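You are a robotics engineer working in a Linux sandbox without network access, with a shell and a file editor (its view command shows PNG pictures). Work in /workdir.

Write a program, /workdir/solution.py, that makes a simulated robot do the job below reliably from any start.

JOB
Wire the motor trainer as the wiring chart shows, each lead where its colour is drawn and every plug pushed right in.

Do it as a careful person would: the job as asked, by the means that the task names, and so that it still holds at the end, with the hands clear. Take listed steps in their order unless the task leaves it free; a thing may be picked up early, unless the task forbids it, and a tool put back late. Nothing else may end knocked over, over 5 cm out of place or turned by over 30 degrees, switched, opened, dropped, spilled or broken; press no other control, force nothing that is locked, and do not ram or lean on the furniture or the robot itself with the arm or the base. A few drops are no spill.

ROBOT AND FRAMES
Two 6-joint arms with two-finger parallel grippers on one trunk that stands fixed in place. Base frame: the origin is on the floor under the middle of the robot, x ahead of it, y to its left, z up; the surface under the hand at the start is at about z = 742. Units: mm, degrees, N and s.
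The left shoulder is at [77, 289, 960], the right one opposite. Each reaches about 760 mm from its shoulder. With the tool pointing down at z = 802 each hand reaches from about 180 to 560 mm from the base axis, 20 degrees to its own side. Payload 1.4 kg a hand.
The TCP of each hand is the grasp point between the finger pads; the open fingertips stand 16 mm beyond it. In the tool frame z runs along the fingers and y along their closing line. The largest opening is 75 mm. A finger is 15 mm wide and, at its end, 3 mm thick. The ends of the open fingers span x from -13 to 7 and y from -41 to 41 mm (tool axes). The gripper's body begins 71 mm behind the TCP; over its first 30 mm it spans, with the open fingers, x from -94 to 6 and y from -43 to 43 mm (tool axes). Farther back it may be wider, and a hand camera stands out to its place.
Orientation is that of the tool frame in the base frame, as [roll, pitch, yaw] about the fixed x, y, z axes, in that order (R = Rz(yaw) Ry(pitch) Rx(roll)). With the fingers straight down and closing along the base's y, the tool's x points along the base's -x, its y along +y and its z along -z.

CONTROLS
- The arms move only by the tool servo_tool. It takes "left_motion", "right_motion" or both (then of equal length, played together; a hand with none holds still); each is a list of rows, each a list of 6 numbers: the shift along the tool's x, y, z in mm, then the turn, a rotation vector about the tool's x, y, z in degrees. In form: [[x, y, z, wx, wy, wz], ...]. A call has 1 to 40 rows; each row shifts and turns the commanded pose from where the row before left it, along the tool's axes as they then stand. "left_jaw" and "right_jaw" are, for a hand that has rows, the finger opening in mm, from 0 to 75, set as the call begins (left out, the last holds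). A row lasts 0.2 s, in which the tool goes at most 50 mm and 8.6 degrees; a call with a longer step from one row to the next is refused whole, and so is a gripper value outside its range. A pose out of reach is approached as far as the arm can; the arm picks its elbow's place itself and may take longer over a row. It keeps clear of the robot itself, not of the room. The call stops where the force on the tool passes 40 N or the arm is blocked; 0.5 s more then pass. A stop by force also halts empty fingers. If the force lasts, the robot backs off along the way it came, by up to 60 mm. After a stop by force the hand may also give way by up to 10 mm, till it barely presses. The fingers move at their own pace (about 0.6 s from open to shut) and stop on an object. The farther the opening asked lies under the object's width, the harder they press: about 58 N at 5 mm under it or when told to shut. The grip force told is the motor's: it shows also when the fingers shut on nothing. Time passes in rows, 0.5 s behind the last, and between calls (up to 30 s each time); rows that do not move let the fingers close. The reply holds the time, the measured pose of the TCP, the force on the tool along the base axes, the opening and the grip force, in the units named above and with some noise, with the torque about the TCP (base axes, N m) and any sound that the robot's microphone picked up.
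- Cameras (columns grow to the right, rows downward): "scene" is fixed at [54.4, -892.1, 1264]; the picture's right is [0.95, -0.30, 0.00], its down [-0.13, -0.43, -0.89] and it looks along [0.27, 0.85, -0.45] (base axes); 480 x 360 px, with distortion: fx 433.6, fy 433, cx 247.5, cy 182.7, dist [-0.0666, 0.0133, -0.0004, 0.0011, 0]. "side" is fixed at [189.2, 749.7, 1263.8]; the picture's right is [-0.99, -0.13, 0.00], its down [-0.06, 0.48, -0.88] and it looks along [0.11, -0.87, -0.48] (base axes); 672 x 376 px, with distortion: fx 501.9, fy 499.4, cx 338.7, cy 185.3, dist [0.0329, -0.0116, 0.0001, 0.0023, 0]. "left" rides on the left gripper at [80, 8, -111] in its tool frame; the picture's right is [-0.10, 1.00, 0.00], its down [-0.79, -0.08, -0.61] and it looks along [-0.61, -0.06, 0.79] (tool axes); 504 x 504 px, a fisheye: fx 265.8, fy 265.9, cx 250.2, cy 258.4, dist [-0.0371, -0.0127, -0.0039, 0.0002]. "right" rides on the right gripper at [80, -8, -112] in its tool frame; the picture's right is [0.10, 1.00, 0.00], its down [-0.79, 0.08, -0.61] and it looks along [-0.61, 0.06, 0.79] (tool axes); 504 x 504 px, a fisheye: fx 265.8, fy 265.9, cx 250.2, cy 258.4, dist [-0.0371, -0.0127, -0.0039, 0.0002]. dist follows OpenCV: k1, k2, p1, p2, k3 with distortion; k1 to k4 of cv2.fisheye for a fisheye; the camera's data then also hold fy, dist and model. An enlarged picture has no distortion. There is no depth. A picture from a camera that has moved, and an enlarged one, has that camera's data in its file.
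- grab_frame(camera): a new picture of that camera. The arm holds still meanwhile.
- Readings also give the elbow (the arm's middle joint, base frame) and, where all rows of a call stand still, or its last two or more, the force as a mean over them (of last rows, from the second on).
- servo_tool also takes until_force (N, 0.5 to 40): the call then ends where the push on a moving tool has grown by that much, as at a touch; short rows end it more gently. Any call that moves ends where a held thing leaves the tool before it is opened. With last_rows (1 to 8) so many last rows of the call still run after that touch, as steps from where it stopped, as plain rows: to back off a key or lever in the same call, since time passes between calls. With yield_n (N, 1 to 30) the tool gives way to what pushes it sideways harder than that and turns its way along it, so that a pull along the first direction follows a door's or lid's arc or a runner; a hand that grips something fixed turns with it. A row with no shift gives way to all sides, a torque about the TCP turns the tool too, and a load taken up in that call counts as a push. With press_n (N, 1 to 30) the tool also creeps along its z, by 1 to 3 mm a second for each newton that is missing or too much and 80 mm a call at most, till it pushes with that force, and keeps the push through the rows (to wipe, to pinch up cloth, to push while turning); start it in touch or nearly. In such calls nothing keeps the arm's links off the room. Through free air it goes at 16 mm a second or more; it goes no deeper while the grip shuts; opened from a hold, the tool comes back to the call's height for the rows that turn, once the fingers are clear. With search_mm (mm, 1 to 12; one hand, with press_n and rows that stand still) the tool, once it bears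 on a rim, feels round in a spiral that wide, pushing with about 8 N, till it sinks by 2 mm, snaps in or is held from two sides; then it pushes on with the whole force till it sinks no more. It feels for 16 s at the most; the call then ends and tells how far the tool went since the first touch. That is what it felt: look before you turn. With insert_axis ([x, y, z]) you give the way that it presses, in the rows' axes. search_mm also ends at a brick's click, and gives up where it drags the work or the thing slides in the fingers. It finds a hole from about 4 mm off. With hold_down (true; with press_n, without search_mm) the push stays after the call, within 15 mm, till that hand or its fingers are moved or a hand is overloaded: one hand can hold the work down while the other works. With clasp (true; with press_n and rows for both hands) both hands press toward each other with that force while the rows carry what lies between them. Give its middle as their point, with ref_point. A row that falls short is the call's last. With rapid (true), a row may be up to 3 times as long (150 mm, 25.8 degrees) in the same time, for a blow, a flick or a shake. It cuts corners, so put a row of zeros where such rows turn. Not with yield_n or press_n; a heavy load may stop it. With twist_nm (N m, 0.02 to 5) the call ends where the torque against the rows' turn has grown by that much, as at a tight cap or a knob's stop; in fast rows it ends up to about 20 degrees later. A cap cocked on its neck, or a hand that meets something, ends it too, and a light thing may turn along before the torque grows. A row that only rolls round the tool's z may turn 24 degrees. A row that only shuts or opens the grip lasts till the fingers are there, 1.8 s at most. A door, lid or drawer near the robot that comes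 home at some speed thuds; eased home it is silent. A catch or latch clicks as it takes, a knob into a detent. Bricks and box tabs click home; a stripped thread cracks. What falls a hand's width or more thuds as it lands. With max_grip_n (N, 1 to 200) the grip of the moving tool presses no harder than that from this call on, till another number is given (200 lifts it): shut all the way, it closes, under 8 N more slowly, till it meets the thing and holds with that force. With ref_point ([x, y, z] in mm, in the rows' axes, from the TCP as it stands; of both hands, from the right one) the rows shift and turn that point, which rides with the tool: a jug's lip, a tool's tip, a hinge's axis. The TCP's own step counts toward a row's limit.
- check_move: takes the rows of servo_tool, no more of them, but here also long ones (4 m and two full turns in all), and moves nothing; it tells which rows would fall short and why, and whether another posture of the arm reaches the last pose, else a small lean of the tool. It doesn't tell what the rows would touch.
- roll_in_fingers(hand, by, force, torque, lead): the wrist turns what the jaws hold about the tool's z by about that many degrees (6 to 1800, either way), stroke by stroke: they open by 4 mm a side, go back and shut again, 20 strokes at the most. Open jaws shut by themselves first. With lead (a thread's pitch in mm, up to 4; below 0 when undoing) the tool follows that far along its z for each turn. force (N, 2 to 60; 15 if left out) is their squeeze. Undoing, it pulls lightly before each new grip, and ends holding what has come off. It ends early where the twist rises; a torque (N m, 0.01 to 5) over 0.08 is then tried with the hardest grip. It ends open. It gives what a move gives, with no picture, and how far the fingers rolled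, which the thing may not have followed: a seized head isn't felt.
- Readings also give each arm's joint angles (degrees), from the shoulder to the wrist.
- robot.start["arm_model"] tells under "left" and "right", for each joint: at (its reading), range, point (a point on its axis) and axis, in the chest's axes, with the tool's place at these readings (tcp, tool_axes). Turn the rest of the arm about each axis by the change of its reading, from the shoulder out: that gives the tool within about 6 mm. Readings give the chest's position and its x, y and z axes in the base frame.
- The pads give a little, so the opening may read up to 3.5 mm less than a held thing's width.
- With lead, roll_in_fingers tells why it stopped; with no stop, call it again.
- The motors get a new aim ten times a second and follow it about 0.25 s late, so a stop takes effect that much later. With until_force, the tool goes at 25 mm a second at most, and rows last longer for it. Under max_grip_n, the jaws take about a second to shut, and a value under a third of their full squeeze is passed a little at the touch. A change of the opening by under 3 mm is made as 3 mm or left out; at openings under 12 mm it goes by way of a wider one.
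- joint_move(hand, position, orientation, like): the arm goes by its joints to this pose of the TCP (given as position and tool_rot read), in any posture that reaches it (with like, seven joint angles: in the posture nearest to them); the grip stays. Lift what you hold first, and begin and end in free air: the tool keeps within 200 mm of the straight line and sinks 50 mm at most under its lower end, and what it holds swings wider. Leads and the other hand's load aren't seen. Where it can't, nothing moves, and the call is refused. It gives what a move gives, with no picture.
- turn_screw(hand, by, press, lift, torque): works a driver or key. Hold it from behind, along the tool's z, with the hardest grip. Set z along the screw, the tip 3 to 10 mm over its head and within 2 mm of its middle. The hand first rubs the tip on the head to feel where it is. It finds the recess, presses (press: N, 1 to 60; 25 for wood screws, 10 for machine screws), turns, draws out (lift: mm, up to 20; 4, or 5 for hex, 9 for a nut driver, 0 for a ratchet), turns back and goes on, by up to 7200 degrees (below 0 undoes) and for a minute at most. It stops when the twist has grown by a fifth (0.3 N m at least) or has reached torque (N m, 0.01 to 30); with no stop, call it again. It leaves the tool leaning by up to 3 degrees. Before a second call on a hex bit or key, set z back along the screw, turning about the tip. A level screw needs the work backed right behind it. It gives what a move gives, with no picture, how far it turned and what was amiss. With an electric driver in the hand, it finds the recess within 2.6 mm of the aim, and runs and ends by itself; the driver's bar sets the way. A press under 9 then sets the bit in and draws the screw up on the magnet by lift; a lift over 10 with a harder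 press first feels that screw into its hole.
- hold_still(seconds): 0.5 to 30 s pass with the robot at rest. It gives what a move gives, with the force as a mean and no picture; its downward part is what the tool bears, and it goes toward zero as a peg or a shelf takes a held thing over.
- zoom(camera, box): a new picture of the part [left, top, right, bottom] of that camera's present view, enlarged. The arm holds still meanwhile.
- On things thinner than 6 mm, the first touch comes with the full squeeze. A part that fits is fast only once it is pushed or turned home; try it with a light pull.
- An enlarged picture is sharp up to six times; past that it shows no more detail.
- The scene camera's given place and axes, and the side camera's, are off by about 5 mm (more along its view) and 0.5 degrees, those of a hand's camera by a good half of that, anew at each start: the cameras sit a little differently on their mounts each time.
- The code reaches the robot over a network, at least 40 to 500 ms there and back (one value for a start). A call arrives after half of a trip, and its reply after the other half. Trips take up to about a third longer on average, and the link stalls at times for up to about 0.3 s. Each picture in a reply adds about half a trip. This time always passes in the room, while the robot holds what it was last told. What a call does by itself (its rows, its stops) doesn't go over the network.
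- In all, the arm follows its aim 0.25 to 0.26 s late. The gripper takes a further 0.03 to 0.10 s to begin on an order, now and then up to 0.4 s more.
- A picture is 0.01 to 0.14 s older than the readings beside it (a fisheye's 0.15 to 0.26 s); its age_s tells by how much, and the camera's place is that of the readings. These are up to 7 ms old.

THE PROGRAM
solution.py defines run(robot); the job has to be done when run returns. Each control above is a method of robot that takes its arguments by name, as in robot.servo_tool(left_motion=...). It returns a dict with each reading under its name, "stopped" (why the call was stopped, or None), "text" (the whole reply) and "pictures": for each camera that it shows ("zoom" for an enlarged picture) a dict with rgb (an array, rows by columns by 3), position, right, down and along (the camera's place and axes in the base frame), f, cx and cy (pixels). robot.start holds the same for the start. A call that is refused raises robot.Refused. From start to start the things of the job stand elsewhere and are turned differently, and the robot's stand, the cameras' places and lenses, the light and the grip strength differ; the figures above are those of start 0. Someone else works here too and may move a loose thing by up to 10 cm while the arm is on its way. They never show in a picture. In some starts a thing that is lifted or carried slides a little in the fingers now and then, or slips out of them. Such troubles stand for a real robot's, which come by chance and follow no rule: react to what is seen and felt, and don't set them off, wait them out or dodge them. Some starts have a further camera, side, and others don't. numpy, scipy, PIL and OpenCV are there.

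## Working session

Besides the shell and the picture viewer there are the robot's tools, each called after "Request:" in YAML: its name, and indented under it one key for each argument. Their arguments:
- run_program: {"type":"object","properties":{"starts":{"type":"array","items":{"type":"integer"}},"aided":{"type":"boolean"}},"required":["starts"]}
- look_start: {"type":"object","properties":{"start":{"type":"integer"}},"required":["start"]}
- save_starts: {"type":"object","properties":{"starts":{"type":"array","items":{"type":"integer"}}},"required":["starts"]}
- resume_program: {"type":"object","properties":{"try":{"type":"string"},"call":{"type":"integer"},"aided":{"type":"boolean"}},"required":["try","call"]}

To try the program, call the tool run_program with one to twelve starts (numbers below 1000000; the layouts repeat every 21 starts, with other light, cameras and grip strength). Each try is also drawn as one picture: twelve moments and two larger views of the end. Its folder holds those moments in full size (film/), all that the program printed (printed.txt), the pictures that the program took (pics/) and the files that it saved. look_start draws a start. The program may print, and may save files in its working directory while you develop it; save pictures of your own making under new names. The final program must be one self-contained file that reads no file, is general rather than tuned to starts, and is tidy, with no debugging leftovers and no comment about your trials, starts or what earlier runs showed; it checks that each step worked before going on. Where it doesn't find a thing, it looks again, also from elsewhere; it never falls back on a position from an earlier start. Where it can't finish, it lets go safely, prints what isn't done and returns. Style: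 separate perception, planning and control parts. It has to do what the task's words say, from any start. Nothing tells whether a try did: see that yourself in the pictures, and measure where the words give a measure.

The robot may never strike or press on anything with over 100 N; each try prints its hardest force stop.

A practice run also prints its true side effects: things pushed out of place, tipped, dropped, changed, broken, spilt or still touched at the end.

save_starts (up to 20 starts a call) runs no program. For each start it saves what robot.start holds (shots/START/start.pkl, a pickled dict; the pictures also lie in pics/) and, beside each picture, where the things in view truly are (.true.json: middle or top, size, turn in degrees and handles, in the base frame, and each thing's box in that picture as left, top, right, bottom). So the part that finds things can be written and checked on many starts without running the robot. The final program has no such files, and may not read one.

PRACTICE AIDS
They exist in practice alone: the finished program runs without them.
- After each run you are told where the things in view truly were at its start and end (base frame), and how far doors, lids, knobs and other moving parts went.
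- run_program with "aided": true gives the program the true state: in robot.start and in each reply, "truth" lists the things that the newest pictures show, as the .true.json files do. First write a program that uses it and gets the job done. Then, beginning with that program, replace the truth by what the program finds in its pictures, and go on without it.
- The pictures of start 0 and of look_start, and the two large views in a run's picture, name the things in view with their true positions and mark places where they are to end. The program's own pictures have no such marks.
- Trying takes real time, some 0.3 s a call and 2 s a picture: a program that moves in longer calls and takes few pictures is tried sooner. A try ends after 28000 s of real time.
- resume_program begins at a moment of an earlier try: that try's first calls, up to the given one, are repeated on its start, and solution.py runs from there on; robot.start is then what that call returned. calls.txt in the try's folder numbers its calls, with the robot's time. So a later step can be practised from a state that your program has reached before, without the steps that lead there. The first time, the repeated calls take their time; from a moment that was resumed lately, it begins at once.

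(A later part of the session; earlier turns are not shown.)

```bash
cd /workdir; cat src/a_geometry.py src/b_panel.py
```

```text
"""Wires the motor trainer as its chart shows.

Each plug is pinched near its rear end, swung pin-down in a light grip against a wall of the
trainer, lined up over its socket by the hand's camera and pushed in until it snaps home.

Units are mm, degrees and N. Poses are 4 x 4 matrices. The panel frame lies in the middle of
the trainer's top: x to the right, y away from the robot, z up.
"""
import contextlib
import copy
import functools
import itertools
from dataclasses import dataclass

import cv2
import numpy as np
from scipy.optimize import least_squares, linear_sum_assignment
from scipy.spatial.transform import Rotation

# ---------------------------------------------------------------------------------------------
# Dimensions of the things
# ---------------------------------------------------------------------------------------------

TABLE_Z = 742.0
PANEL_Z = 792.0
PANEL_HALF = np.array([145.0, 99.0])
SOCKET_NAMES = ["+12 V", "0 V", "controller SPEED", "controller DIR", "V+", "OUT 1",
                "GND", "OUT 2", "driver SPEED", "driver DIR", "M 1", "M 2"]
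SOCKETS = np.array([[-119, 34, 0], [-79, 34, 0], [-119, -58, 0], [-79, -58, 0],
                    [-23, 46, 0], [23, 46, 0], [-23, 2, 0], [23, 2, 0],
                    [-23, -58, 0], [23, -58, 0], [79, -58, 0], [119, -58, 0]], float)
SOCKET_RADIUS = 9.0
PRINTED_FRAMES = np.array([[-138.82, -59.16, 1.18, 90.82], [-138.82, -59.16, -91.78, -6.19],
                           [-45.82, 47.82, -90.78, 90.82], [60.19, 137.82, -90.78, 90.82]])

LEAD_LENGTH = 360.0  # between the plugs' middles, at the most
PIN_LENGTH = 16.0
PLUG_RADIUS = 6.0

UP = np.array([0.0, 0.0, 1.0])


# ---------------------------------------------------------------------------------------------
# Geometry
# ---------------------------------------------------------------------------------------------

def norm(v):
    return np.linalg.norm(v, axis=-1)


def unit(v):
    v = np.asarray(v, float)
    return v / (norm(v)[..., None] + 1e-12)


def sin(angle):
    return np.sin(np.radians(angle))


def cos(angle):
    return np.cos(np.radians(angle))


def atan2(y, x):
    return np.degrees(np.arctan2(y, x))


def wrap(angle):
    return (angle + 180) % 360 - 180


def azimuth(v):
    return atan2(v[1], v[0])


def heading(angle):
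    return np.array([cos(angle), sin(angle), 0.0])


def rot_x(angle):
    c, s = cos(angle), sin(angle)
    return np.array([[1, 0, 0], [0, c, -s], [0, s, c]])


def rot_y(angle):
    c, s = cos(angle), sin(angle)
    return np.array([[c, 0, s], [0, 1, 0], [-s, 0, c]])


def rot_z(angle):
    c, s = cos(angle), sin(angle)
    return np.array([[c, -s, 0], [s, c, 0], [0, 0, 1]])


def rot(vector):
    return cv2.Rodrigues(np.radians(np.asarray(vector, float)))[0]


def rot_vector(R):
    return Rotation.from_matrix(R).as_rotvec(degrees=True)


def pose(R, p):
    T = np.eye(4)
    T[:3, :3], T[:3, 3] = R, p
    return T


def inverse(T):
    return pose(T[:3, :3].T, -T[:3, :3].T @ T[:3, 3])


def apply(T, points):
    return np.asarray(points, float) @ T[:3, :3].T + T[:3, 3]


def shifted(T, shift):
    return pose(T[:3, :3], T[:3, 3] + shift)


def step_pose(step):
    """The pose that a shift and a rotation vector stand for."""
    return pose(rot(step[3:6]), step[:3])


def pose_step(T):
    return np.r_[T[:3, 3], rot_vector(T[:3, :3])]


# ---------------------------------------------------------------------------------------------
# The arms' kinematics
# ---------------------------------------------------------------------------------------------

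HANDS = {"left": 1, "right": -1}
UPPER_ARM, FOREARM, WRIST_LINK, ELBOW_OFFSET = 264.0, 252.2, 73.8, 13.77
WRIST_TO_TCP = np.array([44.0, 0.0, 166.4])
JOINT_MIN = np.array([-148.0, -88.0, 25.0, -88.0, 2.0, -118.0])
JOINT_MAX = np.array([173.0, 118.0, 175.0, 88.0, 178.0, 118.0])
JOINT_STIFFNESS = np.array([80.0, 80.0, 80.0, 10.0, 10.0, 10.0])  # N m / rad


def shoulder(hand):
    return np.array([60.0, 300.0 * HANDS[hand], 960.0])


def chain(hand, q):
    """The tool's pose, and a point on and the direction of each joint's axis."""
    s = HANDS[hand]
    R1 = rot_z(-s * q[0])
    p2 = shoulder(hand) + 20 * R1[:, 0]
    p3 = p2 + UPPER_ARM * (R1 @ rot_y(q[1]))[:, 2]
    p4 = p3 + FOREARM * (R1 @ rot_y(q[1] + q[2] - ELBOW_OFFSET))[:, 2]
    R4 = R1 @ rot_y(q[1] + q[2] + q[3])
    p5 = p4 + WRIST_LINK * R4[:, 2]
    R5 = R4 @ rot_x(-s * (q[4] - 90))
    R6 = R5 @ rot_z(-s * q[5])
    points = np.array([shoulder(hand), p2, p3, p4, p5, p5])
    axes = np.array([-s * UP, R1[:, 1], R1[:, 1], R1[:, 1], -s * R4[:, 0], -s * R5[:, 2]])
    return pose(R6, p5 + R6 @ WRIST_TO_TCP), points, axes


def forward(hand, q):
    return chain(hand, q)[0]


def joints_for(hand, T):
    """Joint angles for a pose of the tool; out of reach, those of the stretched arm."""
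    s, R = HANDS[hand], T[:3, :3]
    wrist = T[:3, 3] - R @ WRIST_TO_TCP - shoulder(hand)
    swing = azimuth(wrist)
    M = rot_z(-swing) @ R
    pitch = atan2(M[0, 2], M[2, 2]) % 360
    lean = np.degrees(np.arcsin(np.clip(-M[1, 2], -1, 1)))
    roll = azimuth((rot_y(pitch) @ rot_x(lean)).T @ M[:, 0])
    r = norm(wrist[:2]) - 20 - WRIST_LINK * sin(pitch)
    z = wrist[2] - WRIST_LINK * cos(pitch)
    c = (r * r + z * z - UPPER_ARM ** 2 - FOREARM ** 2) / (2 * UPPER_ARM * FOREARM)
    elbow = np.degrees(np.arccos(np.clip(c, -1, 1)))
    lift = atan2(r, z) - atan2(FOREARM * sin(elbow), UPPER_ARM + FOREARM * cos(elbow))
    elbow += ELBOW_OFFSET
    return np.array([-s * swing, lift, elbow, pitch - lift - elbow, 90 - s * lean, -s * roll])


def joint_margin(q):
    return min((q - JOINT_MIN).min(), (JOINT_MAX - q).min())


def in_range(hand, T, margin=0.0):
    """A pose as it is, or what becomes of it where the joints' ranges end."""
    q = joints_for(hand, T)
    if joint_margin(q) >= margin:
        return T
    q += max(0.0, JOINT_MIN[2] + margin - q[2]) * np.array([0, -0.5, 1, -0.5, 0, 0])
    return forward(hand, np.clip(q, JOINT_MIN + margin, JOINT_MAX - margin))


def eased(hand, T):
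    """A pose at the same place, turned as far as the joints' ranges demand."""
    for _ in range(6):
        T = pose(in_range(hand, T, 8)[:3, :3], T[:3, 3])
    return T


def joint_give(hand, q, point, force, moment=(0, 0, 0)):
    """How far the soft joints have to be commanded ahead to exert a force at a point, and a moment."""
    T, points, axes = chain(hand, q)
    torque = np.cross(axes, apply(T, point) - points) @ force / 1000 + axes @ moment
    return np.degrees(torque / JOINT_STIFFNESS)


def hand_pose(place, facing, tilt=0.0, roll=0.0, point=(0, 0, 0)):
    """The pose that brings a point of the tool to a place.

    The hand faces the way that its camera looks, and tilt leans the fingers that way.
    """
    R = rot_z(facing) @ rot_y(180 - tilt) @ rot_x(roll)
    return pose(R, place - R @ np.asarray(point, float))


def read_pose(reply, hand):
    R = Rotation.from_euler("xyz", reply[hand + "_tool_rot"], degrees=True).as_matrix()
    return pose(R, reply[hand + "_position"])


# ---------------------------------------------------------------------------------------------
# Perception: pictures
# ---------------------------------------------------------------------------------------------

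class Picture:
    """A picture with its lens and the colour that it shows for the grey sockets.

    read is the camera's pose as the robot reads it, pose as it is calibrated; fixed tells
    whether the panel was made out in the picture.
    """

    def __init__(self, data, neutral=(160.0, 160.0, 160.0)):
        self.rgb, self.neutral = np.asarray(data["rgb"], np.float32), np.array(neutral)
        u, _, v = np.linalg.svd(np.array([data["right"], data["down"], data["along"]]).T)
        self.read = self.pose = pose(u @ v, data["position"])
        self.focal = np.array([data["f"], data.get("fy", data["f"])])
        self.centre = np.array([data["cx"], data["cy"]]) - 0.5
        self.fisheye = data["dist"] if data.get("model") == "fisheye" else None
        self.fixed = False

    def in_frame(self, frame):
        """The same picture, posed in another frame."""
        other = copy.copy(self)
        other.pose = inverse(frame) @ self.pose
        return other

    def _stretch(self, angle):
        return np.polyval([*self.fisheye[3::-1], 1.0], angle * angle)

    def pixel(self, points):
        """Where points given in the camera's own frame appear."""
        if self.fisheye is None:
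            flat = points[..., :2] / np.maximum(points[..., 2:], 1e-3)
        else:
            angle = np.minimum(np.arctan2(norm(points[..., :2]), points[..., 2]), 1.3)
            flat = unit(points[..., :2]) * (angle * self._stretch(angle))[..., None]
        return flat * self.focal + self.centre

    def project(self, points, camera=None):
        return self.pixel(apply(inverse(self.pose if camera is None else camera), points))

    def shows(self, pixels):
        inside = ((pixels > 2) & (pixels < np.array(self.rgb.shape[1::-1]) - 3)).all(-1)
        if self.fisheye is not None:
            inside &= norm((pixels - self.centre) / self.focal) < 1.0
        return inside

    @property
    def grey(self):
        return self.rgb[..., 1:].mean(-1)


def sample(image, pixels):
    """The image's values at an array of pixels; NaN outside it."""
    pixels = np.asarray(pixels, np.float32)
    grid = pixels if pixels.ndim == 3 else pixels.reshape(1, -1, 2)
    values = cv2.remap(image, grid, None, cv2.INTER_LINEAR, borderValue=[np.nan] * 4)
    return values.reshape(pixels.shape[:-1] + image.shape[2:])


def plane_grid(half_x, half_y, step):
    x, y = np.meshgrid(np.arange(-half_x, half_x, step), np.arange(-half_y, half_y, step))
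    return np.stack([x, y, np.zeros_like(x)], -1).astype(float)


def peak_offset(values, best):
    """Refines each row's best index by a parabola through its neighbours."""
    rows = np.arange(len(best))
    left, middle, right = (values[rows, best + k] for k in (-1, 0, 1))
    return np.clip(0.5 * (left - right) / (left - 2 * middle + right - 1e-9), -1, 1)


# ---------------------------------------------------------------------------------------------
# Perception: the trainer's panel
# ---------------------------------------------------------------------------------------------

def clear_of_fingers(points):
    """Whether points, given in a hand camera's frame, are seen ahead of its fingertips."""
    return (points[..., 1] < -0.17 * points[..., 2]) & (points[..., 2] > 0)


def panel_marks():
    """Points along the socket rims and printed lines: places, normals, and which are lines."""
    marks = [(*(socket + SOCKET_RADIUS * heading(a)), *heading(a), 0)
             for socket in SOCKETS for a in range(0, 360, 18)]
    for x0, x1, y0, y1 in PRINTED_FRAMES:
        marks += [(x, y, 0, 1, 0, 0, 1) for x in (x0, x1) for y in np.arange(y0 + 4, y1 - 3, 4)]
        marks += [(x, y, 0, 0, 1, 0, 1) for y in (y0, y1) for x in np.arange(x0 + 4, x1 - 3, 4)]
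    marks = np.array(marks)
    return marks[:, :3], marks[:, 3:6], marks[:, 6] > 0


MARK_PLACES, MARK_NORMALS, MARK_IS_LINE = panel_marks()


def find_dots(contrast, step, layout, radius, scales, turns):
    """Searches a flat map for a pattern of dots; gives each dot's place as (column, row)."""
    contrast = cv2.GaussianBlur(contrast, (0, 0), 2.0)
    half = np.int32(np.abs(layout).max(0) * max(scales) / step + 18)
    best, found = -np.inf, None
    for scale, turn in itertools.product(scales, turns):
        dots = layout @ rot_z(turn)[:2, :2].T * scale / step + half
        template = np.zeros(2 * half[::-1], np.float32)
        for dot in dots:
            cv2.circle(template, tuple(np.int32(dot * 16)), int(radius / step * 16), 1, -1, 8, 4)
        template = cv2.GaussianBlur(template, (0, 0), 2.5)
        template -= cv2.GaussianBlur(template, (0, 0), 7)
        match = cv2.matchTemplate(contrast, template, cv2.TM_CCORR) / np.linalg.norm(template)
        _, score, _, corner = cv2.minMaxLoc(match)
        if score > best:
            best, found = score, dots + corner
    smooth = np.pad(cv2.GaussianBlur(contrast, (0, 0), 1.5), 4)
    for dot in found:
        column, row = np.clip(np.int32(dot.round()), 0, np.array(contrast.shape[::-1]) - 1)
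        window = smooth[row:row + 9, column:column + 9]
        dot[:] = np.array(cv2.minMaxLoc(window)[3]) + (column - 4, row - 4)
    return found


def search_panel(picture, camera):
    """The camera's rough pose over the panel, from a guess that may be far off."""
    half, step = 330, 2.0
    grey = np.nan_to_num(sample(picture.grey, picture.project(plane_grid(half, half, step), camera)))
    disc = cv2.getStructuringElement(cv2.MORPH_ELLIPSE, (15, 15))
    paper = cv2.morphologyEx(grey, cv2.MORPH_CLOSE, disc)
    contrast = np.clip((paper - grey) / (paper + 20), 0, 0.35)
    contrast *= np.clip(paper / np.percentile(paper, 97), 0, 1) ** 2
    dots = find_dots(contrast, step, SOCKETS[:, :2], SOCKET_RADIUS,
                     (0.88, 0.94, 1.0, 1.06, 1.12), range(-30, 31, 3)) * step - half
    seen = picture.project(np.c_[dots, np.zeros(len(dots))], camera)
    turn = azimuth(dots[11] - dots[2])
    camera = inverse(pose(rot_z(turn), [*dots.mean(0), 0] - rot_z(turn) @ SOCKETS.mean(0))) @ camera

    def misses(x):
        return np.r_[(picture.project(SOCKETS, camera @ step_pose(x)) - seen).ravel(), x[3:] / 5]

    return camera @ step_pose(least_squares(misses, np.zeros(6), loss="cauchy", f_scale=1.5).x)


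def locate_marks(picture, camera, reach):
    """Looks across each mark for it; gives which were seen and the rays to them."""
    step, pad, wide = 0.2, 10, 7
    across = np.arange(-reach - pad * step, reach + pad * step + 0.01, step)
    along, grey = np.cross(UP, MARK_NORMALS), picture.grey
    lines = MARK_PLACES[:, None] + across[:, None] * MARK_NORMALS[:, None]
    profile = np.mean([sample(grey, picture.project(lines + o * along[:, None], camera))
                       for o in (-0.5, 0, 0.5)], 0)
    seen = np.isfinite(profile).all(1) & (apply(inverse(camera), MARK_PLACES)[:, 2] > 20)
    profile = cv2.GaussianBlur(np.nan_to_num(profile), (9, 1), 1.5)

    def at(offset):
        return profile[:, pad + offset:offset - pad]

    is_line, rows = MARK_IS_LINE[:, None], np.arange(len(profile))
    ridge = np.minimum(at(-wide), at(wide)) - at(0)
    strength = np.where(is_line, ridge, at(2) - at(-2)) / (at(wide) + 20)
    last = strength.shape[1] - 2
    best = (np.minimum(strength, 0.25) + 0.01 * strength).argmax(1)
    seen &= (best > 0) & (best <= last) & (strength[rows, best] > 0.03)
    best = np.clip(best, 1, last)
    sharp = np.where(is_line, -at(0), at(2) - at(-2))
    for _ in range(2):
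        best = np.clip(best + np.argmax([sharp[rows, best + k] for k in (-1, 0, 1)], 0) - 1, 1, last)
    offset = across[pad + best] + step * peak_offset(sharp, best)
    return seen, unit(apply(inverse(camera), MARK_PLACES + offset[:, None] * MARK_NORMALS))


def track_panel(picture, camera, least_share=0.65):
    """Refines the camera's pose over the panel; None if too little of the print is found.

    The printed lines alone also match when they are a whole field off, so either several sockets
    or a large share of what is in view have to match.
    """
    for reach in (6, 4, 2.5, 1.5, 1.2):
        seen, rays = locate_marks(picture, camera, reach)
        if seen.sum() < 100:
            return None
        places, normals, rays = MARK_PLACES[seen], MARK_NORMALS[seen], rays[seen]
        weight = norm(picture.project(places + normals, camera) - picture.project(places, camera))
        weight = np.minimum(weight, 3.3)

        def misses(x):
            moved = camera @ step_pose(x)
            d = rays @ moved[:3, :3].T
            hits = moved[:3, 3] - d * (moved[2, 3] / d[:, 2:])
            return np.r_[((hits - places) * normals).sum(1) * weight, x * 0.01]

        fit = least_squares(misses, np.zeros(6), loss="cauchy", f_scale=0.25 * reach)
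        camera = camera @ step_pose(fit.x)
    close = seen.copy()
    close[seen] = np.abs(fit.fun[:-6]) < 0.3 * np.maximum(weight, 1)
    in_view = picture.shows(picture.project(MARK_PLACES, camera))
    in_view &= clear_of_fingers(apply(inverse(camera), MARK_PLACES))
    sockets = (close[~MARK_IS_LINE].reshape(len(SOCKETS), -1).mean(1) >= 0.5).sum()
    note("  track", seen.sum(), close.sum(), (close & in_view).sum(), in_view.sum(), sockets)  #dev
    if sockets < 5 and (close & in_view).sum() < max(110, least_share * in_view.sum()):
        return None
    return camera, np.linalg.inv(fit.jac.T @ fit.jac) * 0.5 ** 2


# ---------------------------------------------------------------------------------------------
# Perception: calibration of the arms against the panel
# ---------------------------------------------------------------------------------------------

class Calibration:
    """Estimates where the panel lies and how the hands truly stand, from views of the panel.

    Each arm has offsets of its joints, a sag of four joints under its weight, and offsets of
    its tool and its shoulder. A Kalman filter follows these and the panel's place and turn.
    """

    ARM_MEAN = np.r_[np.zeros(6), 0.07, 0.02, 0.45, 0.8, np.zeros(12)]
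    ARM_SPREAD = np.r_[[2] * 6, 0.04, 0.06, 0.2, 0.35, [4] * 3, [0.7] * 3, [4] * 3, [0.7] * 3]
    LINK_WEIGHTS = np.array([1.3, 1.0, 0.7, 0.9]) * 9.81e-3
    PANEL_SHIFT = np.array([60.0, 60.0, 15.0])  # how far the loose trainer may be moved
    MODEL_NOISE = np.diag([0.7] * 3 + [0.15] * 3) ** 2

    def __init__(self, start):
        self.read_mount = {hand: inverse(read_pose(start, hand)) @ Picture(start["pictures"][hand]).read
                           for hand in HANDS}
        self.mount = dict(self.read_mount)
        self.state = np.r_[self.ARM_MEAN, self.ARM_MEAN, 420.0, 0.0, 0.0]
        self.covariance = np.diag(np.r_[self.ARM_SPREAD, self.ARM_SPREAD, 200, 200, 20] ** 2)
        self.unmoved = np.eye(4)  # the panel's first place in its present frame

    @staticmethod
    def _panel(state):
        return pose(rot_z(state[-1] - 90), [state[-3], state[-2], PANEL_Z])

    @property
    def panel(self):
        return self._panel(self.state)

    @property
    def bench(self):
        """A frame that is fixed to the table: the panel's, before the trainer was ever moved."""
        return self.panel @ self.unmoved

    def _true(self, hand, read, state):
        size = len(self.ARM_MEAN)
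        errors = state[:size] if hand == "left" else state[size:2 * size]
        q = joints_for(hand, read)
        tool, points, axes = chain(hand, q)
        middles = np.array([points[1:3].mean(0), points[2:4].mean(0), points[4],
                            points[4] + 70 * tool[:3, 2]])
        bend = errors[:6].copy()
        for j in range(1, 5):
            lever = self.LINK_WEIGHTS[j - 1:] @ (middles[j - 1:] - points[j])
            bend[j] += errors[5 + j] * (lever[0] * axes[j, 1] - lever[1] * axes[j, 0])
        base = pose(np.eye(3), points[0])
        return (base @ step_pose(errors[16:]) @ inverse(base) @ forward(hand, q + bend)
                @ inverse(tool) @ read @ step_pose(errors[10:16]))

    def true(self, hand, read):
        """Where the tool truly is at a read pose."""
        return self._true(hand, read, self.state)

    def reading_for(self, hand, true):
        """What has to be read for the tool to be at a true pose."""
        read = true
        for _ in range(4):
            read = read @ inverse(self.true(hand, read)) @ true
        return read

    def move_mount(self, hand, mount):
        """Adopts a camera's measured place on its hand; the tool's offset moves the other way."""
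        first = 10 if hand == "left" else 10 + len(self.ARM_MEAN)
        self.state[first:first + 3] -= mount[:3, 3] - self.mount[hand][:3, 3]
        self.mount[hand] = mount

    def camera(self, hand, picture):
        return self.true(hand, picture.read @ inverse(self.read_mount[hand])) @ self.mount[hand]

    def update(self, hand, picture, over_panel, spread):
        """Takes in a camera's pose over the panel, unless not even a moved trainer explains it."""
        read = picture.read @ inverse(self.read_mount[hand])
        mount = self.mount[hand]
        seen = over_panel @ inverse(mount)
        R = mount[:3, :3]
        carry = np.block([[R, np.radians(np.cross(mount[:3, 3], R.T).T)], [np.zeros((3, 3)), R]])
        noise = self.MODEL_NOISE + carry @ spread @ carry.T

        def miss(state):
            return pose_step(inverse(self._panel(state) @ seen) @ self._true(hand, read, state))

        def corrected(covariance):
            state = self.state
            for _ in range(3):
                now = miss(state)
                H = np.array([miss(state + d) - now for d in np.eye(len(state)) * 0.01]).T / 0.01
                surprise = -now - H @ (self.state - state)
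                weight = np.linalg.inv(H @ covariance @ H.T + noise)
                gain = covariance @ H.T @ weight
                state = self.state + gain @ surprise
            return surprise @ weight @ surprise, state, covariance - gain @ H @ covariance

        note("  fix", hand, miss(self.state), np.sqrt(np.diag(noise)))  #dev
        doubt, state, covariance = corrected(self.covariance)
        note("     chi", doubt, state[-3:])  #dev
        if doubt > 40:
            if_moved = corrected(self.covariance + np.diag(np.r_[np.zeros(len(state) - 3), self.PANEL_SHIFT] ** 2))
            if if_moved[0] < min(doubt / 4, 150):
                doubt, state, covariance = if_moved
                self.unmoved = inverse(self._panel(state)) @ self.bench
                note("MOVED", state[-3:] - self.state[-3:], round(doubt))  #dev
        if doubt < 150:
            self.state, self.covariance = state, covariance
        return doubt < 150
```

```bash
cd /workdir; cat src/c_chart.py src/d_plugs.py
```

```text
# ---------------------------------------------------------------------------------------------
# Perception: the camera's mount
# ---------------------------------------------------------------------------------------------

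OPEN_FINGERTIPS = np.array([[6.5, 39.0, 15.0], [6.5, -39.0, 15.0]])


def measure_mount(pictures, mount):
    """The camera's place on the hand, or None, from the open fingertips in several of its pictures.

    The fingers are what stays dark in all of them.
    """
    lens, half, zoom = pictures[0], 22, 4
    brightest = np.max([picture.rgb for picture in pictures], (0, 3))
    tips = []
    for expected in lens.project(OPEN_FINGERTIPS, mount):
        patch = sample(brightest, plane_grid(half, half, 1 / zoom)[..., :2] + expected)
        dark = np.uint8(patch < np.percentile(patch, [3, 60]).mean())
        _, labels, stats, _ = cv2.connectedComponentsWithStats(dark)
        if len(stats) < 2:
            return None
        rows, columns = np.nonzero(labels == 1 + stats[1:, cv2.CC_STAT_AREA].argmax())
        top = rows < rows.min() + 2 * zoom
        tips.append(expected - half + np.array([columns[top].mean(), rows.min()]) / zoom)
    fit = least_squares(lambda x: (lens.project(OPEN_FINGERTIPS, shifted(mount, x)) - tips).ravel(),
                        np.zeros(3))
    note("mount", fit.x, fit.fun)  #dev
    return shifted(mount, fit.x) if norm(fit.x) < 15 and norm(fit.fun) < 2.5 else None


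# ---------------------------------------------------------------------------------------------
# Perception: colours and the chart
# ---------------------------------------------------------------------------------------------

CHART_INKS = {"red": (0.81, 0.24, 0.23), "black": (0.23, 0.23, 0.24), "yellow": (0.97, 0.86, 0.22),
              "green": (0.26, 0.64, 0.33), "blue": (0.25, 0.43, 0.85), "orange": (0.97, 0.54, 0.22)}
CHART_SCALE = 1.27
CHART_TURN = rot_z(-90) @ rot_x(78)


def read_chart(picture, guess):
    """Gives each colour's two sockets and the chart's pose, or None if the reading is doubtful.

    The chart is drawn like the panel, with a coloured dot on each socket.
    """
    half, step = np.array([360, 260]), 2.0
    flat = np.nan_to_num(sample(picture.rgb, picture.project(apply(guess, plane_grid(*half, step)))))
    paper = cv2.morphologyEx(flat, cv2.MORPH_CLOSE, cv2.getStructuringElement(cv2.MORPH_ELLIPSE, (21, 21)))
    ink = cv2.GaussianBlur(flat / (paper + 5), (0, 0), 1.2)
    lit = np.clip(paper.min(-1) / np.percentile(paper.min(-1), 90), 0, 1) ** 2
    dots = find_dots(np.clip(1 - ink.min(-1), 0, 0.5) * lit, step, SOCKETS[:, :2], 12,
                     np.arange(1.05, 1.7, 0.06), range(-12, 13, 4))
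    inks = np.repeat(list(CHART_INKS.values()), 2, 0)
    unlike = norm(sample(ink, dots)[:, None] - inks)
    sockets, matches = linear_sum_assignment(np.nan_to_num(unlike, nan=9))
    seen = picture.project(apply(guess, np.c_[dots * step - half, np.zeros(len(dots))]))
    fit = least_squares(lambda x: np.r_[(picture.project(apply(guess @ step_pose(x), CHART_SCALE * SOCKETS))
                                         - seen).ravel(), x[3:] / 2], np.zeros(6))
    note("chart", unlike[sockets, matches].max(), np.abs(fit.fun[:-3]).max(), fit.x)  #dev
    if not unlike[sockets, matches].max() < 0.3 or np.abs(fit.fun[:-3]).max() > 6:
        return None
    wiring = {colour: [int(s) for s in sockets[matches // 2 == i]] for i, colour in enumerate(CHART_INKS)}
    return wiring, guess @ step_pose(fit.x)


# ---------------------------------------------------------------------------------------------
# Perception: plugs. A plug's frame lies in the middle of its body, with z toward the pin's tip.
# ---------------------------------------------------------------------------------------------

TIP = np.array([0.0, 0.0, 31.0])
BODY_PROFILE = np.array([(15, 5.6), (14.5, 6.08), (-14, 6.08), (-15, 5.05)])  # z, radius
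PIN_PROFILE = np.array([(31, 1.0), (30, 2.0), (15, 2.0)])
RING = np.array([heading(a) for a in np.arange(0, 360, 7.5)])

# Shares of red, green and blue once the grey sockets are balanced to neutral.
PLUG_TINTS = {"red": (0.62, 0.20, 0.18), "black": (0.34, 0.335, 0.325), "yellow": (0.48, 0.40, 0.12),
              "green": (0.23, 0.50, 0.27), "blue": (0.18, 0.29, 0.53), "orange": (0.56, 0.305, 0.135)}
GREY_SOCKETS = [2, 3, 5, 7, 8, 9, 10, 11]


def socket_grey(picture, camera):
    """The colours that a picture shows on the grey sockets."""
    spots = np.array([SOCKETS[s] + 6 * heading(a) for s in GREY_SOCKETS for a in range(0, 360, 45)])
    pixels = picture.project(spots, camera)
    return sample(picture.rgb, pixels)[picture.shows(pixels) & clear_of_fingers(apply(inverse(camera), spots))]


def likeness(balanced, colour):
    """From 0 to 1, how much each pixel looks like a lead of that colour."""
    balanced = np.nan_to_num(balanced)
    light = balanced.sum(-1)
    if colour == "black":
        off = norm(balanced - light[..., None] * PLUG_TINTS[colour])
        return np.clip((0.078 - off) / 0.038, 0, 1) * np.clip((1.9 - light) / 0.4, 0, 1)
    off = norm(balanced / (light[..., None] + 0.01) - PLUG_TINTS[colour])
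    alike = np.clip((0.12 - off) / 0.06, 0, 1) * np.clip((light - 0.5) / 0.3, 0, 1)
    for other, tint in PLUG_TINTS.items():
        if other != colour:
            alike *= off < norm(balanced / (light[..., None] + 0.01) - tint) + 0.01
    return alike


def lying_plug(centre, direction, pitch=0.0):
    return pose(rot_z(direction) @ rot_y(90 + pitch), centre)


def pitch_of(plug): return np.degrees(np.arcsin(-plug[2, 2]))  #dev
def plug_along(centre, axis):
    return lying_plug(centre, azimuth(axis), atan2(-axis[2], norm(axis[:2])))


def plug_templates():
    """For each direction of the pin, weights for maps of thick colour, colour and glint."""
    cells = plane_grid(34, 34, 1.0)
    for direction in np.arange(0, 360, 7.5):
        along, across = cells @ heading(direction), np.abs(cells @ heading(direction + 90))

        def zone(back, front, inner, outer):
            inside = (along >= back) & (along <= front) & (across >= inner) & (across <= outer)
            return np.float32(inside / inside.sum())

        body = zone(-15, 14, 0, 5) - 0.7 * zone(-14, 14, 10, 15) - 0.5 * zone(-32, -23, 0, 9)
        ends = 0.25 * zone(-28, -17, 0, 1.5) - 0.5 * zone(18, 29, 0, 7)
        yield direction, np.dstack([body, ends, 0.3 * zone(18, 28, 0, 1.5)]) / 1.2


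PLUG_TEMPLATES = list(plug_templates())


def find_lying_plugs(picture, colour, around, reach, hidden):
    """Plugs that lie on the level of a point, best first, each with a score of up to about 1.

    hidden lists the corners of convex things that are not to be searched.
    """
    grid = plane_grid(reach, reach, 1.0) + around
    pixels = picture.project(grid)
    usable = np.uint8(picture.shows(pixels) & clear_of_fingers(apply(inverse(picture.pose), grid)))
    eye = picture.pose[:3, 3]
    for corners in hidden:
        shadow = eye + (corners - eye) * ((around[2] - eye[2]) / np.minimum(corners[:, 2:] - eye[2], -20))
        cv2.fillConvexPoly(usable, cv2.convexHull(np.int32(shadow[:, :2] - around[:2] + reach)), 0)
    balanced = np.float32(np.nan_to_num(sample(picture.rgb, pixels)) / picture.neutral)
    alike = np.float32(likeness(cv2.GaussianBlur(balanced, (0, 0), 0.8), colour))
    disc = cv2.getStructuringElement(cv2.MORPH_ELLIPSE, (7, 7))
    thick = cv2.morphologyEx(cv2.blur(alike, (3, 3)), cv2.MORPH_OPEN, disc)
    light = balanced.min(-1)
    glint = np.clip((light - cv2.morphologyEx(light, cv2.MORPH_OPEN, np.ones((9, 9)))) / 0.25, 0, 1)
    maps = np.pad(np.dstack([thick, alike, glint]), ((34, 33), (34, 33), (0, 0)), "edge")
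    middles = (cv2.blur(thick, (9, 9)) > 0.6) & (cv2.blur(thick, (31, 31)) < 0.72)
    middles &= cv2.erode(usable, disc, iterations=2) > 0
    found = []
    for left, top, width, height, _ in cv2.connectedComponentsWithStats(np.uint8(middles))[2][1:]:
        patch = maps[top:top + height + 67, left:left + width + 67]
        scores = np.array([cv2.matchTemplate(patch, template, cv2.TM_CCORR) for _, template in PLUG_TEMPLATES])
        scores *= middles[top:top + height, left:left + width]
        places = grid[top:top + height, left:left + width]
        while scores.max() > 0.5:
            turn, row, column = np.unravel_index(scores.argmax(), scores.shape)
            found.append((float(scores.max()), lying_plug(places[row, column], PLUG_TEMPLATES[turn][0])))
            scores[:, norm(places - places[row, column]) < 22] = 0
    return sorted(found, key=lambda entry: -entry[0])


def outline(picture, plug, profile, spacing):
    """Points along the outline of a turned shape, in the plug's frame, and their normals."""
    points = (profile[:, None, 1:] * RING + profile[:, None, :1] * UP).reshape(-1, 3)
    pixels = picture.project(apply(plug, points))
    hull = cv2.convexHull(np.float32(pixels), returnPoints=False)[:, 0]
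    hull = np.r_[hull, hull[0]]
    length = np.r_[0, np.cumsum(norm(np.diff(pixels[hull], axis=0)))]
    at = np.arange(0, length[-1], spacing)
    edge = unit(np.diff(pixels[hull], axis=0))[np.searchsorted(length, at, "right") - 1]
    return (np.stack([np.interp(at, length, points[hull, i]) for i in range(3)], 1),
            edge[:, ::-1] * [1, -1], np.float32(pixels[hull]))


def plug_edges(picture, plug, colour, reach, rear):
    """Looks across a plug's expected outline, from its tip back to z = rear, for the true one."""
    scale = picture.focal[0] / norm(plug[:3, 3] - picture.pose[:3, 3])
    body, body_normals, hull = outline(picture, plug, BODY_PROFILE, 0.5 * scale)
    pin, pin_normals, _ = outline(picture, plug, PIN_PROFILE, 0.4 * scale)
    keep = body[:, 2] >= min(rear, body[:, 2].max())
    shown = np.array([cv2.pointPolygonTest(hull, tuple(pixel), True) < -0.7 * scale
                      for pixel in picture.project(apply(plug, pin))])
    points, normals = np.r_[body[keep], pin[shown]], np.r_[body_normals[keep], pin_normals[shown]]
    on_body = np.arange(len(points)) < keep.sum()
    pixels, step = picture.project(apply(plug, points)), 0.5
    span, pad = max(2.0, reach * scale), max(6, round(1.4 * scale / step))
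    across = step * np.arange(-round(span / step) - pad, round(span / step) + pad + 1)
    smooth = cv2.GaussianBlur(picture.rgb, (0, 0), 1.0) / np.float32(picture.neutral)
    profile = np.nan_to_num(sample(smooth, pixels[:, None] + across[:, None] * normals[:, None]))

    def at(values, offset):
        return values[:, pad + offset:values.shape[1] - pad + offset]

    change = norm(at(profile, 2) - at(profile, -2)) / 0.08
    alike = likeness(profile, colour)
    leaves = np.clip(0.3 + at(alike, -pad) - at(alike, pad), 0, 1)
    strength = np.tanh(change) * np.where(on_body[:, None], leaves, 0.7 - 0.5 * at(alike, -pad))
    rows, last = np.arange(len(points)), change.shape[1] - 2
    near = np.exp(-0.5 * (across[pad:-pad] / span) ** 2)
    best = np.clip((strength * near * (1 + 0.2 * change)).argmax(1), 1, last)
    for _ in range(3):
        best = np.clip(best + np.argmax([change[rows, best + k] for k in (-1, 0, 1)], 0) - 1, 1, last)
    offset = across[pad + best] + step * peak_offset(change, best)
    return points, normals / scale, pixels + offset[:, None] * normals, strength[rows, best], on_body


SURE_FIT = 0.8


@dataclass
class Fit:
    """A plug's fitted pose, the shares of its body's and its pin's outline that were found, and how unlikely it is."""
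    plug: np.ndarray
    body: float
    pin: float
    surprise: float

    def confirms(self, other, least):
        """Whether this fit and one from another side agree on a plug, and show at least a share of it."""
        between = inverse(self.plug) @ other.plug
        return self.body + other.body > 2 * least and norm(between[:3, 3]) < 10 and between[2, 2] > cos(30)


def fit_plug(pictures, expected, colour, spread, start=None, rear=-16.0, reaches=(2.5, 1.5, 0.8, 0.5, 0.4)):
    """Fits a plug's outline to pictures.

    spread says how far the plug may be from the expected pose: along x, y, z and about x, y.
    """
    x = np.zeros(5) if start is None else pose_step(inverse(expected) @ start)[:5]
    prior = 1 / np.square(spread)
    for reach in reaches:
        edges = [plug_edges(picture, expected @ step_pose(np.r_[x, 0]), colour, reach, rear)
                 for picture in pictures]

        def gaps(x):
            moved = expected @ step_pose(np.r_[x, 0])
            return np.concatenate([((picture.project(apply(moved, points)) - seen) * normals).sum(1)
                                   for picture, (points, normals, seen, _, _) in zip(pictures, edges)])

        weight, on_body = (np.concatenate([edge[i] for edge in edges]) for i in (3, 4))
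        for _ in range(4):
            gap = gaps(x)
            trust = weight / (1 + (gap / (0.25 * reach)) ** 2) / (0.6 * reach) ** 2 / len(pictures)
            J = np.array([gaps(x + d) - gap for d in np.eye(5) * 0.01]).T / 0.01
            x = x - np.linalg.solve(J.T * trust @ J + np.diag(prior), J.T @ (trust * gap) + prior * x)
    found = (np.abs(gaps(x)) < 0.25) & (weight > 0.2)
    plug = expected @ step_pose(np.r_[x, 0])
    show("fit", pictures, plug, edges, found)  #dev
    return Fit(plug, found[on_body].mean(), found[~on_body].sum() / max(1, (~on_body).sum()), prior @ x ** 2)


def outline_contrast(picture, alike, plug, rear):
    """How much more a plug's body looks like its colour just inside its outline than outside."""
    scale = picture.focal[0] / norm(plug[:3, 3] - picture.pose[:3, 3])
    points, normals, _ = outline(picture, plug, BODY_PROFILE, scale)
    keep = points[:, 2] >= min(rear, points[:, 2].max())
    pixels, step = picture.project(apply(plug, points[keep])), 1.2 * scale * normals[keep]
    return np.nan_to_num(sample(alike, pixels - step) - sample(alike, pixels + step)).mean()


def likeness_map(picture, colour):
    alike = likeness(cv2.GaussianBlur(picture.rgb, (0, 0), 1.0) / picture.neutral, colour)
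    return cv2.GaussianBlur(np.float32(alike), (0, 0), 3.0)


def presence(picture, plug, colour):
    """How much of a plug's body shows its colour."""
    spots = [[x, y, z] for x, y in 2.5 * RING[::12, :2] for z in range(-10, 11, 4)]
    return likeness(sample(picture.rgb, picture.project(apply(plug, spots))) / picture.neutral, colour).mean()


def cable_at_tip(picture, plug, colour):
    """How much more of the lead's colour shows where the pin should be than behind the plug."""
    pixels = picture.project(apply(plug, np.outer([20, 23, 26, -20, -23, -26], UP)))
    alike = likeness(sample(picture.rgb, pixels) / picture.neutral, colour)
    return alike[:3].mean() - alike[3:].mean()


def resting_plug(eye, flat, pitch):
    """A plug on the table, with its rear end held up, that looks from an eye like one that lies flat."""
    lift = max(15 * sin(pitch) + PLUG_RADIUS * cos(pitch), 30 * sin(pitch) + 2) - PLUG_RADIUS
    sight = unit(flat[:3, 3] - eye)
    sinking = sight * sin(pitch) / -sight[2]
    along = sinking @ flat[:3, 2]
    axis = sinking + flat[:3, 2] * (np.sqrt(max(0.0, 1 - sinking @ sinking + along ** 2)) - along)
    return plug_along(flat[:3, 3] + sight * lift / sight[2], axis)


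def refine_lying_plug(picture, rough, colour):
    """Fits a plug found on the table to a close picture, trying both ways round and several slopes."""
    alike, fits = likeness_map(picture, colour), []
    for reverse, pitch in itertools.product((0, 180), (0, 12, 24, 36, 48, 60)):
        flats = [lying_plug(rough[:3, 3], azimuth(rough[:3, 2]) + reverse + turn) @ pose(np.eye(3), [0, y, z])
                 for turn in (-16, -8, 0, 8, 16) for y in (-2, 0, 2) for z in (-3, 0, 3)]
        plug = max((resting_plug(picture.pose[:3, 3], flat, pitch) for flat in flats),
                   key=lambda plug: outline_contrast(picture, alike, plug, -16))
        fit = fit_plug([picture], plug, colour, [1.5, 3, 3, 8, 4], reaches=(2, 1.2, 0.8, 0.5))
        fit.surprise += pitch / 10 + reverse / 90 + 12 * max(0.0, cable_at_tip(picture, fit.plug, colour))
        fits.append(fit)
    note("    pitches", [(round(pitch_of(f.plug)), round(f.body, 2), round(f.pin, 2)) for f in fits])  #dev
    return max(fits, key=lambda fit: fit.body + fit.pin / 4 - fit.surprise / 50)


def trace_cable(picture, plug, colour):
    """Follows a lying plug's cable over the table; gives the poses of plugs that would lie along it."""
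    alike = np.float32(likeness(picture.rgb / picture.neutral, colour))
    place, way, poses = np.r_[apply(plug, [0, 0, -28])[:2], TABLE_Z + 4], azimuth(-plug[:3, 2]), []
    for _ in range(24):
        ways = way + np.arange(-40, 41, 4)
        rays = place + np.arange(3, 16)[:, None, None] * np.array([heading(way) for way in ways])
        scores = np.nan_to_num(sample(alike, picture.project(rays))).mean(0)
        if scores.max() < 0.3:
            break
        way = np.average(ways, weights=np.maximum(0, scores - 0.7 * scores.max()))
        place = place + 7 * heading(way)
        poses.append(lying_plug(np.r_[place[:2], TABLE_Z + PLUG_RADIUS], way + 180))
    return poses[3:-1:2]


def find_plug_near(picture, plug, colour):
    """A fit to a loose plug that lies near a known pose."""
    alike = likeness_map(picture, colour)
    shifts = [np.array([x, y, 0.0]) for x in range(-9, 10, 3) for y in range(-9, 10, 3)]
    shift = max(shifts, key=lambda shift: outline_contrast(picture, alike, shifted(plug, shift), -16)
                - norm(shift) / 100)
    fits = [fit_plug([picture], start, colour, [2, 3, 1.5, 5, 4], reaches=(4, 2.5, 1.5, 0.8, 0.5))
            for start in (plug, shifted(plug, shift))]
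    return fits[1] if fits[1].body > fits[0].body + 0.08 else fits[0]


PINCH = np.array([2.0, 0.0, 12.0])  # where a plug's axis passes between the pads, in the tool frame
PINCH_BEHIND_MIDDLE = 8.0


def held_plug(swing, slide=0.0):
    """A plug's pose in the tool frame: swung from the fingers' line toward the camera."""
    R = rot_y(swing)
    return pose(R, PINCH + (PINCH_BEHIND_MIDDLE + slide) * R[:, 2])


def swing_of(plug):
    return atan2(plug[0, 2], plug[2, 2])


def slide_of(plug):
    """How much farther out of the fingers than usual a held plug sits."""
    return -apply(inverse(plug), PINCH)[2] - PINCH_BEHIND_MIDDLE


def end_support(picture, plugs):
    """For each pose of a held plug, how clearly its tip and the rim of its rear face show."""
    smooth = cv2.GaussianBlur(picture.rgb, (0, 0), 1.2)
    rim = BODY_PROFILE[-1, 0] * UP + BODY_PROFILE[-1, 1] * RING[np.arange(-5, 6)]
    support = []
    for plug in plugs:
        pin, normals, _ = outline(picture, plug, PIN_PROFILE, 2.0)
        at_tip = pin[:, 2] >= min(TIP[2] - 1.05, pin[:, 2].max())
        pixels, normals = picture.project(apply(plug, pin[at_tip])), normals[at_tip]
        across, along = (norm(sample(smooth, pixels + 1.5 * d) - sample(smooth, pixels - 1.5 * d))
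                         for d in (normals, normals[:, ::-1] * [1, -1]))
        pixels = picture.project(apply(plug, rim))
        bevel, face = (sample(smooth, pixels + [0, d]).sum(-1) for d in (-2, 2))
        support.append([np.tanh(np.maximum(across - along, 0) / 14).mean(),
                        np.tanh((bevel - face) / (bevel + 30) / 0.12).mean()])
    return np.nan_to_num(support)


def out_of_fingers(picture, plug):
    """The z from which on a held plug shows beyond the fingertips."""
    eye, corner = apply(inverse(plug), [picture.pose[:3, 3], [7, 0, 16]])
    return np.clip(corner[2] + corner[0] * (corner[2] - eye[2]) / max(eye[0] - corner[0], 20) + 2, 2, 11)


def fit_held_plug(pictures, alike, colour, swing):
    """A fit to a held plug, from a guess at its swing, and the support that its ends give it.

    The body's front is found first; the swing about it is then told by the plug's two ends, as
    print or a cable can spoil either of them.
    """
    picture = pictures[-1]
    plug = max((shifted(held_plug(swing, slide), [0, y, 0]) for slide in np.arange(-17, 11, 1.5) for y in (-1, 0, 1)),
               key=lambda plug: outline_contrast(picture, alike, plug, out_of_fingers(picture, plug)))
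    fit = fit_plug(pictures, plug, colour, [4, 1.5, 3, 3, 10], rear=out_of_fingers(picture, plug))
    front = pose(np.eye(3), [PLUG_RADIUS, 0, BODY_PROFILE[1, 0]])
    for turns in (np.arange(-14, 14, 0.5), np.arange(-3, 3, 0.25)):
        plugs = [fit.plug @ front @ pose(rot_y(turn), np.zeros(3)) @ inverse(front) for turn in turns]
        support = np.max([end_support(picture, plugs) for picture in pictures], 0)
        best = cv2.GaussianBlur(support.sum(1), (1, 5), 1.0)[:, 0].argmax()
        fit = fit_plug(pictures, plugs[best], colour, [3, 1, 3, 2, 0.2], rear=out_of_fingers(picture, plugs[best]),
                       reaches=(0.8, 0.5, 0.4))
    note("    held", swing, swing_of(fit.plug), apply(inverse(fit.plug), PINCH), round(fit.body, 2), support[best].round(2))  #dev
    return fit, support[best]


def find_held_plug(pictures, colour):
    """The pose of a plug in the hand and how sure it is, from 0 to 1, by pictures posed in the tool frame."""
    alike = likeness_map(pictures[-1], colour)
    fits = [fit_held_plug(pictures, alike, colour, swing) for swing in range(-20, 61, 16)]
    fit, (tip, rim) = max(fits, key=lambda pair: 3 * pair[0].body + pair[1].sum()
                          - (apply(inverse(pair[0].plug), PINCH)[0] / 10) ** 2)
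    rim_shows = np.clip((38 - swing_of(fit.plug)) / 10, 0, 1)
    return fit.plug, min(fit.body, (tip + rim) / (1 + 0.5 * rim_shows))


SURELY_HOME, HOME_TOLERANCE = 1.0, 1.5  # a plug's rise, as one picture and as several measure it


def standing_plug(socket, rise=0.0):
    """A plug's pose in the panel frame, short of home by rise."""
    return pose(rot_x(180), SOCKETS[socket] + (TIP[2] - PIN_LENGTH + rise) * UP)


def ring_offset(picture, socket):
    """How far from its place a socket's ring shows, beside the plug that stands in it."""
    rays = RING[RING @ heading(azimuth(picture.pose[:3, 3] - SOCKETS[socket])) > -0.6]
    shifts, smooth = plane_grid(3, 3, 0.25).reshape(-1, 3), cv2.GaussianBlur(picture.rgb, (0, 0), 1.2)
    inside, outside = (sample(smooth, picture.project(SOCKETS[socket] + shifts[:, None] + radius * rays)).sum(-1)
                       for radius in (SOCKET_RADIUS - 0.35, SOCKET_RADIUS + 0.35))
    darker = np.nan_to_num(np.tanh((outside - inside) / (outside + 1) / 0.2)).mean(1)
    return shifts[np.argmax(darker - norm(shifts) / 60)]


def measure_rise(picture, socket, colour):
    """How far a plug stands out of its socket, in a picture posed in the panel frame, or None."""
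    alike, home = likeness_map(picture, colour), shifted(standing_plug(socket), ring_offset(picture, socket))
    plug = max((shifted(home, rise * UP) for rise in np.arange(0, 14, 1.0)),
               key=lambda plug: outline_contrast(picture, alike, plug, -16))
    fit = min((fit_plug([picture], start, colour, [0.2, 0.2, 3, 1, 1], reaches=(1.5, 0.8, 0.5)) for start in (home, plug)),
              key=lambda fit: (fit.plug[2, 3] - home[2, 3]) / 100 - fit.body)
    rise = fit.plug[2, 3] - home[2, 3]
    note("    rise", socket, colour, rise, fit.body, presence(picture, fit.plug, colour))  #dev
    return rise if fit.body > 0.55 and presence(picture, fit.plug, colour) > 0.4 else None
```

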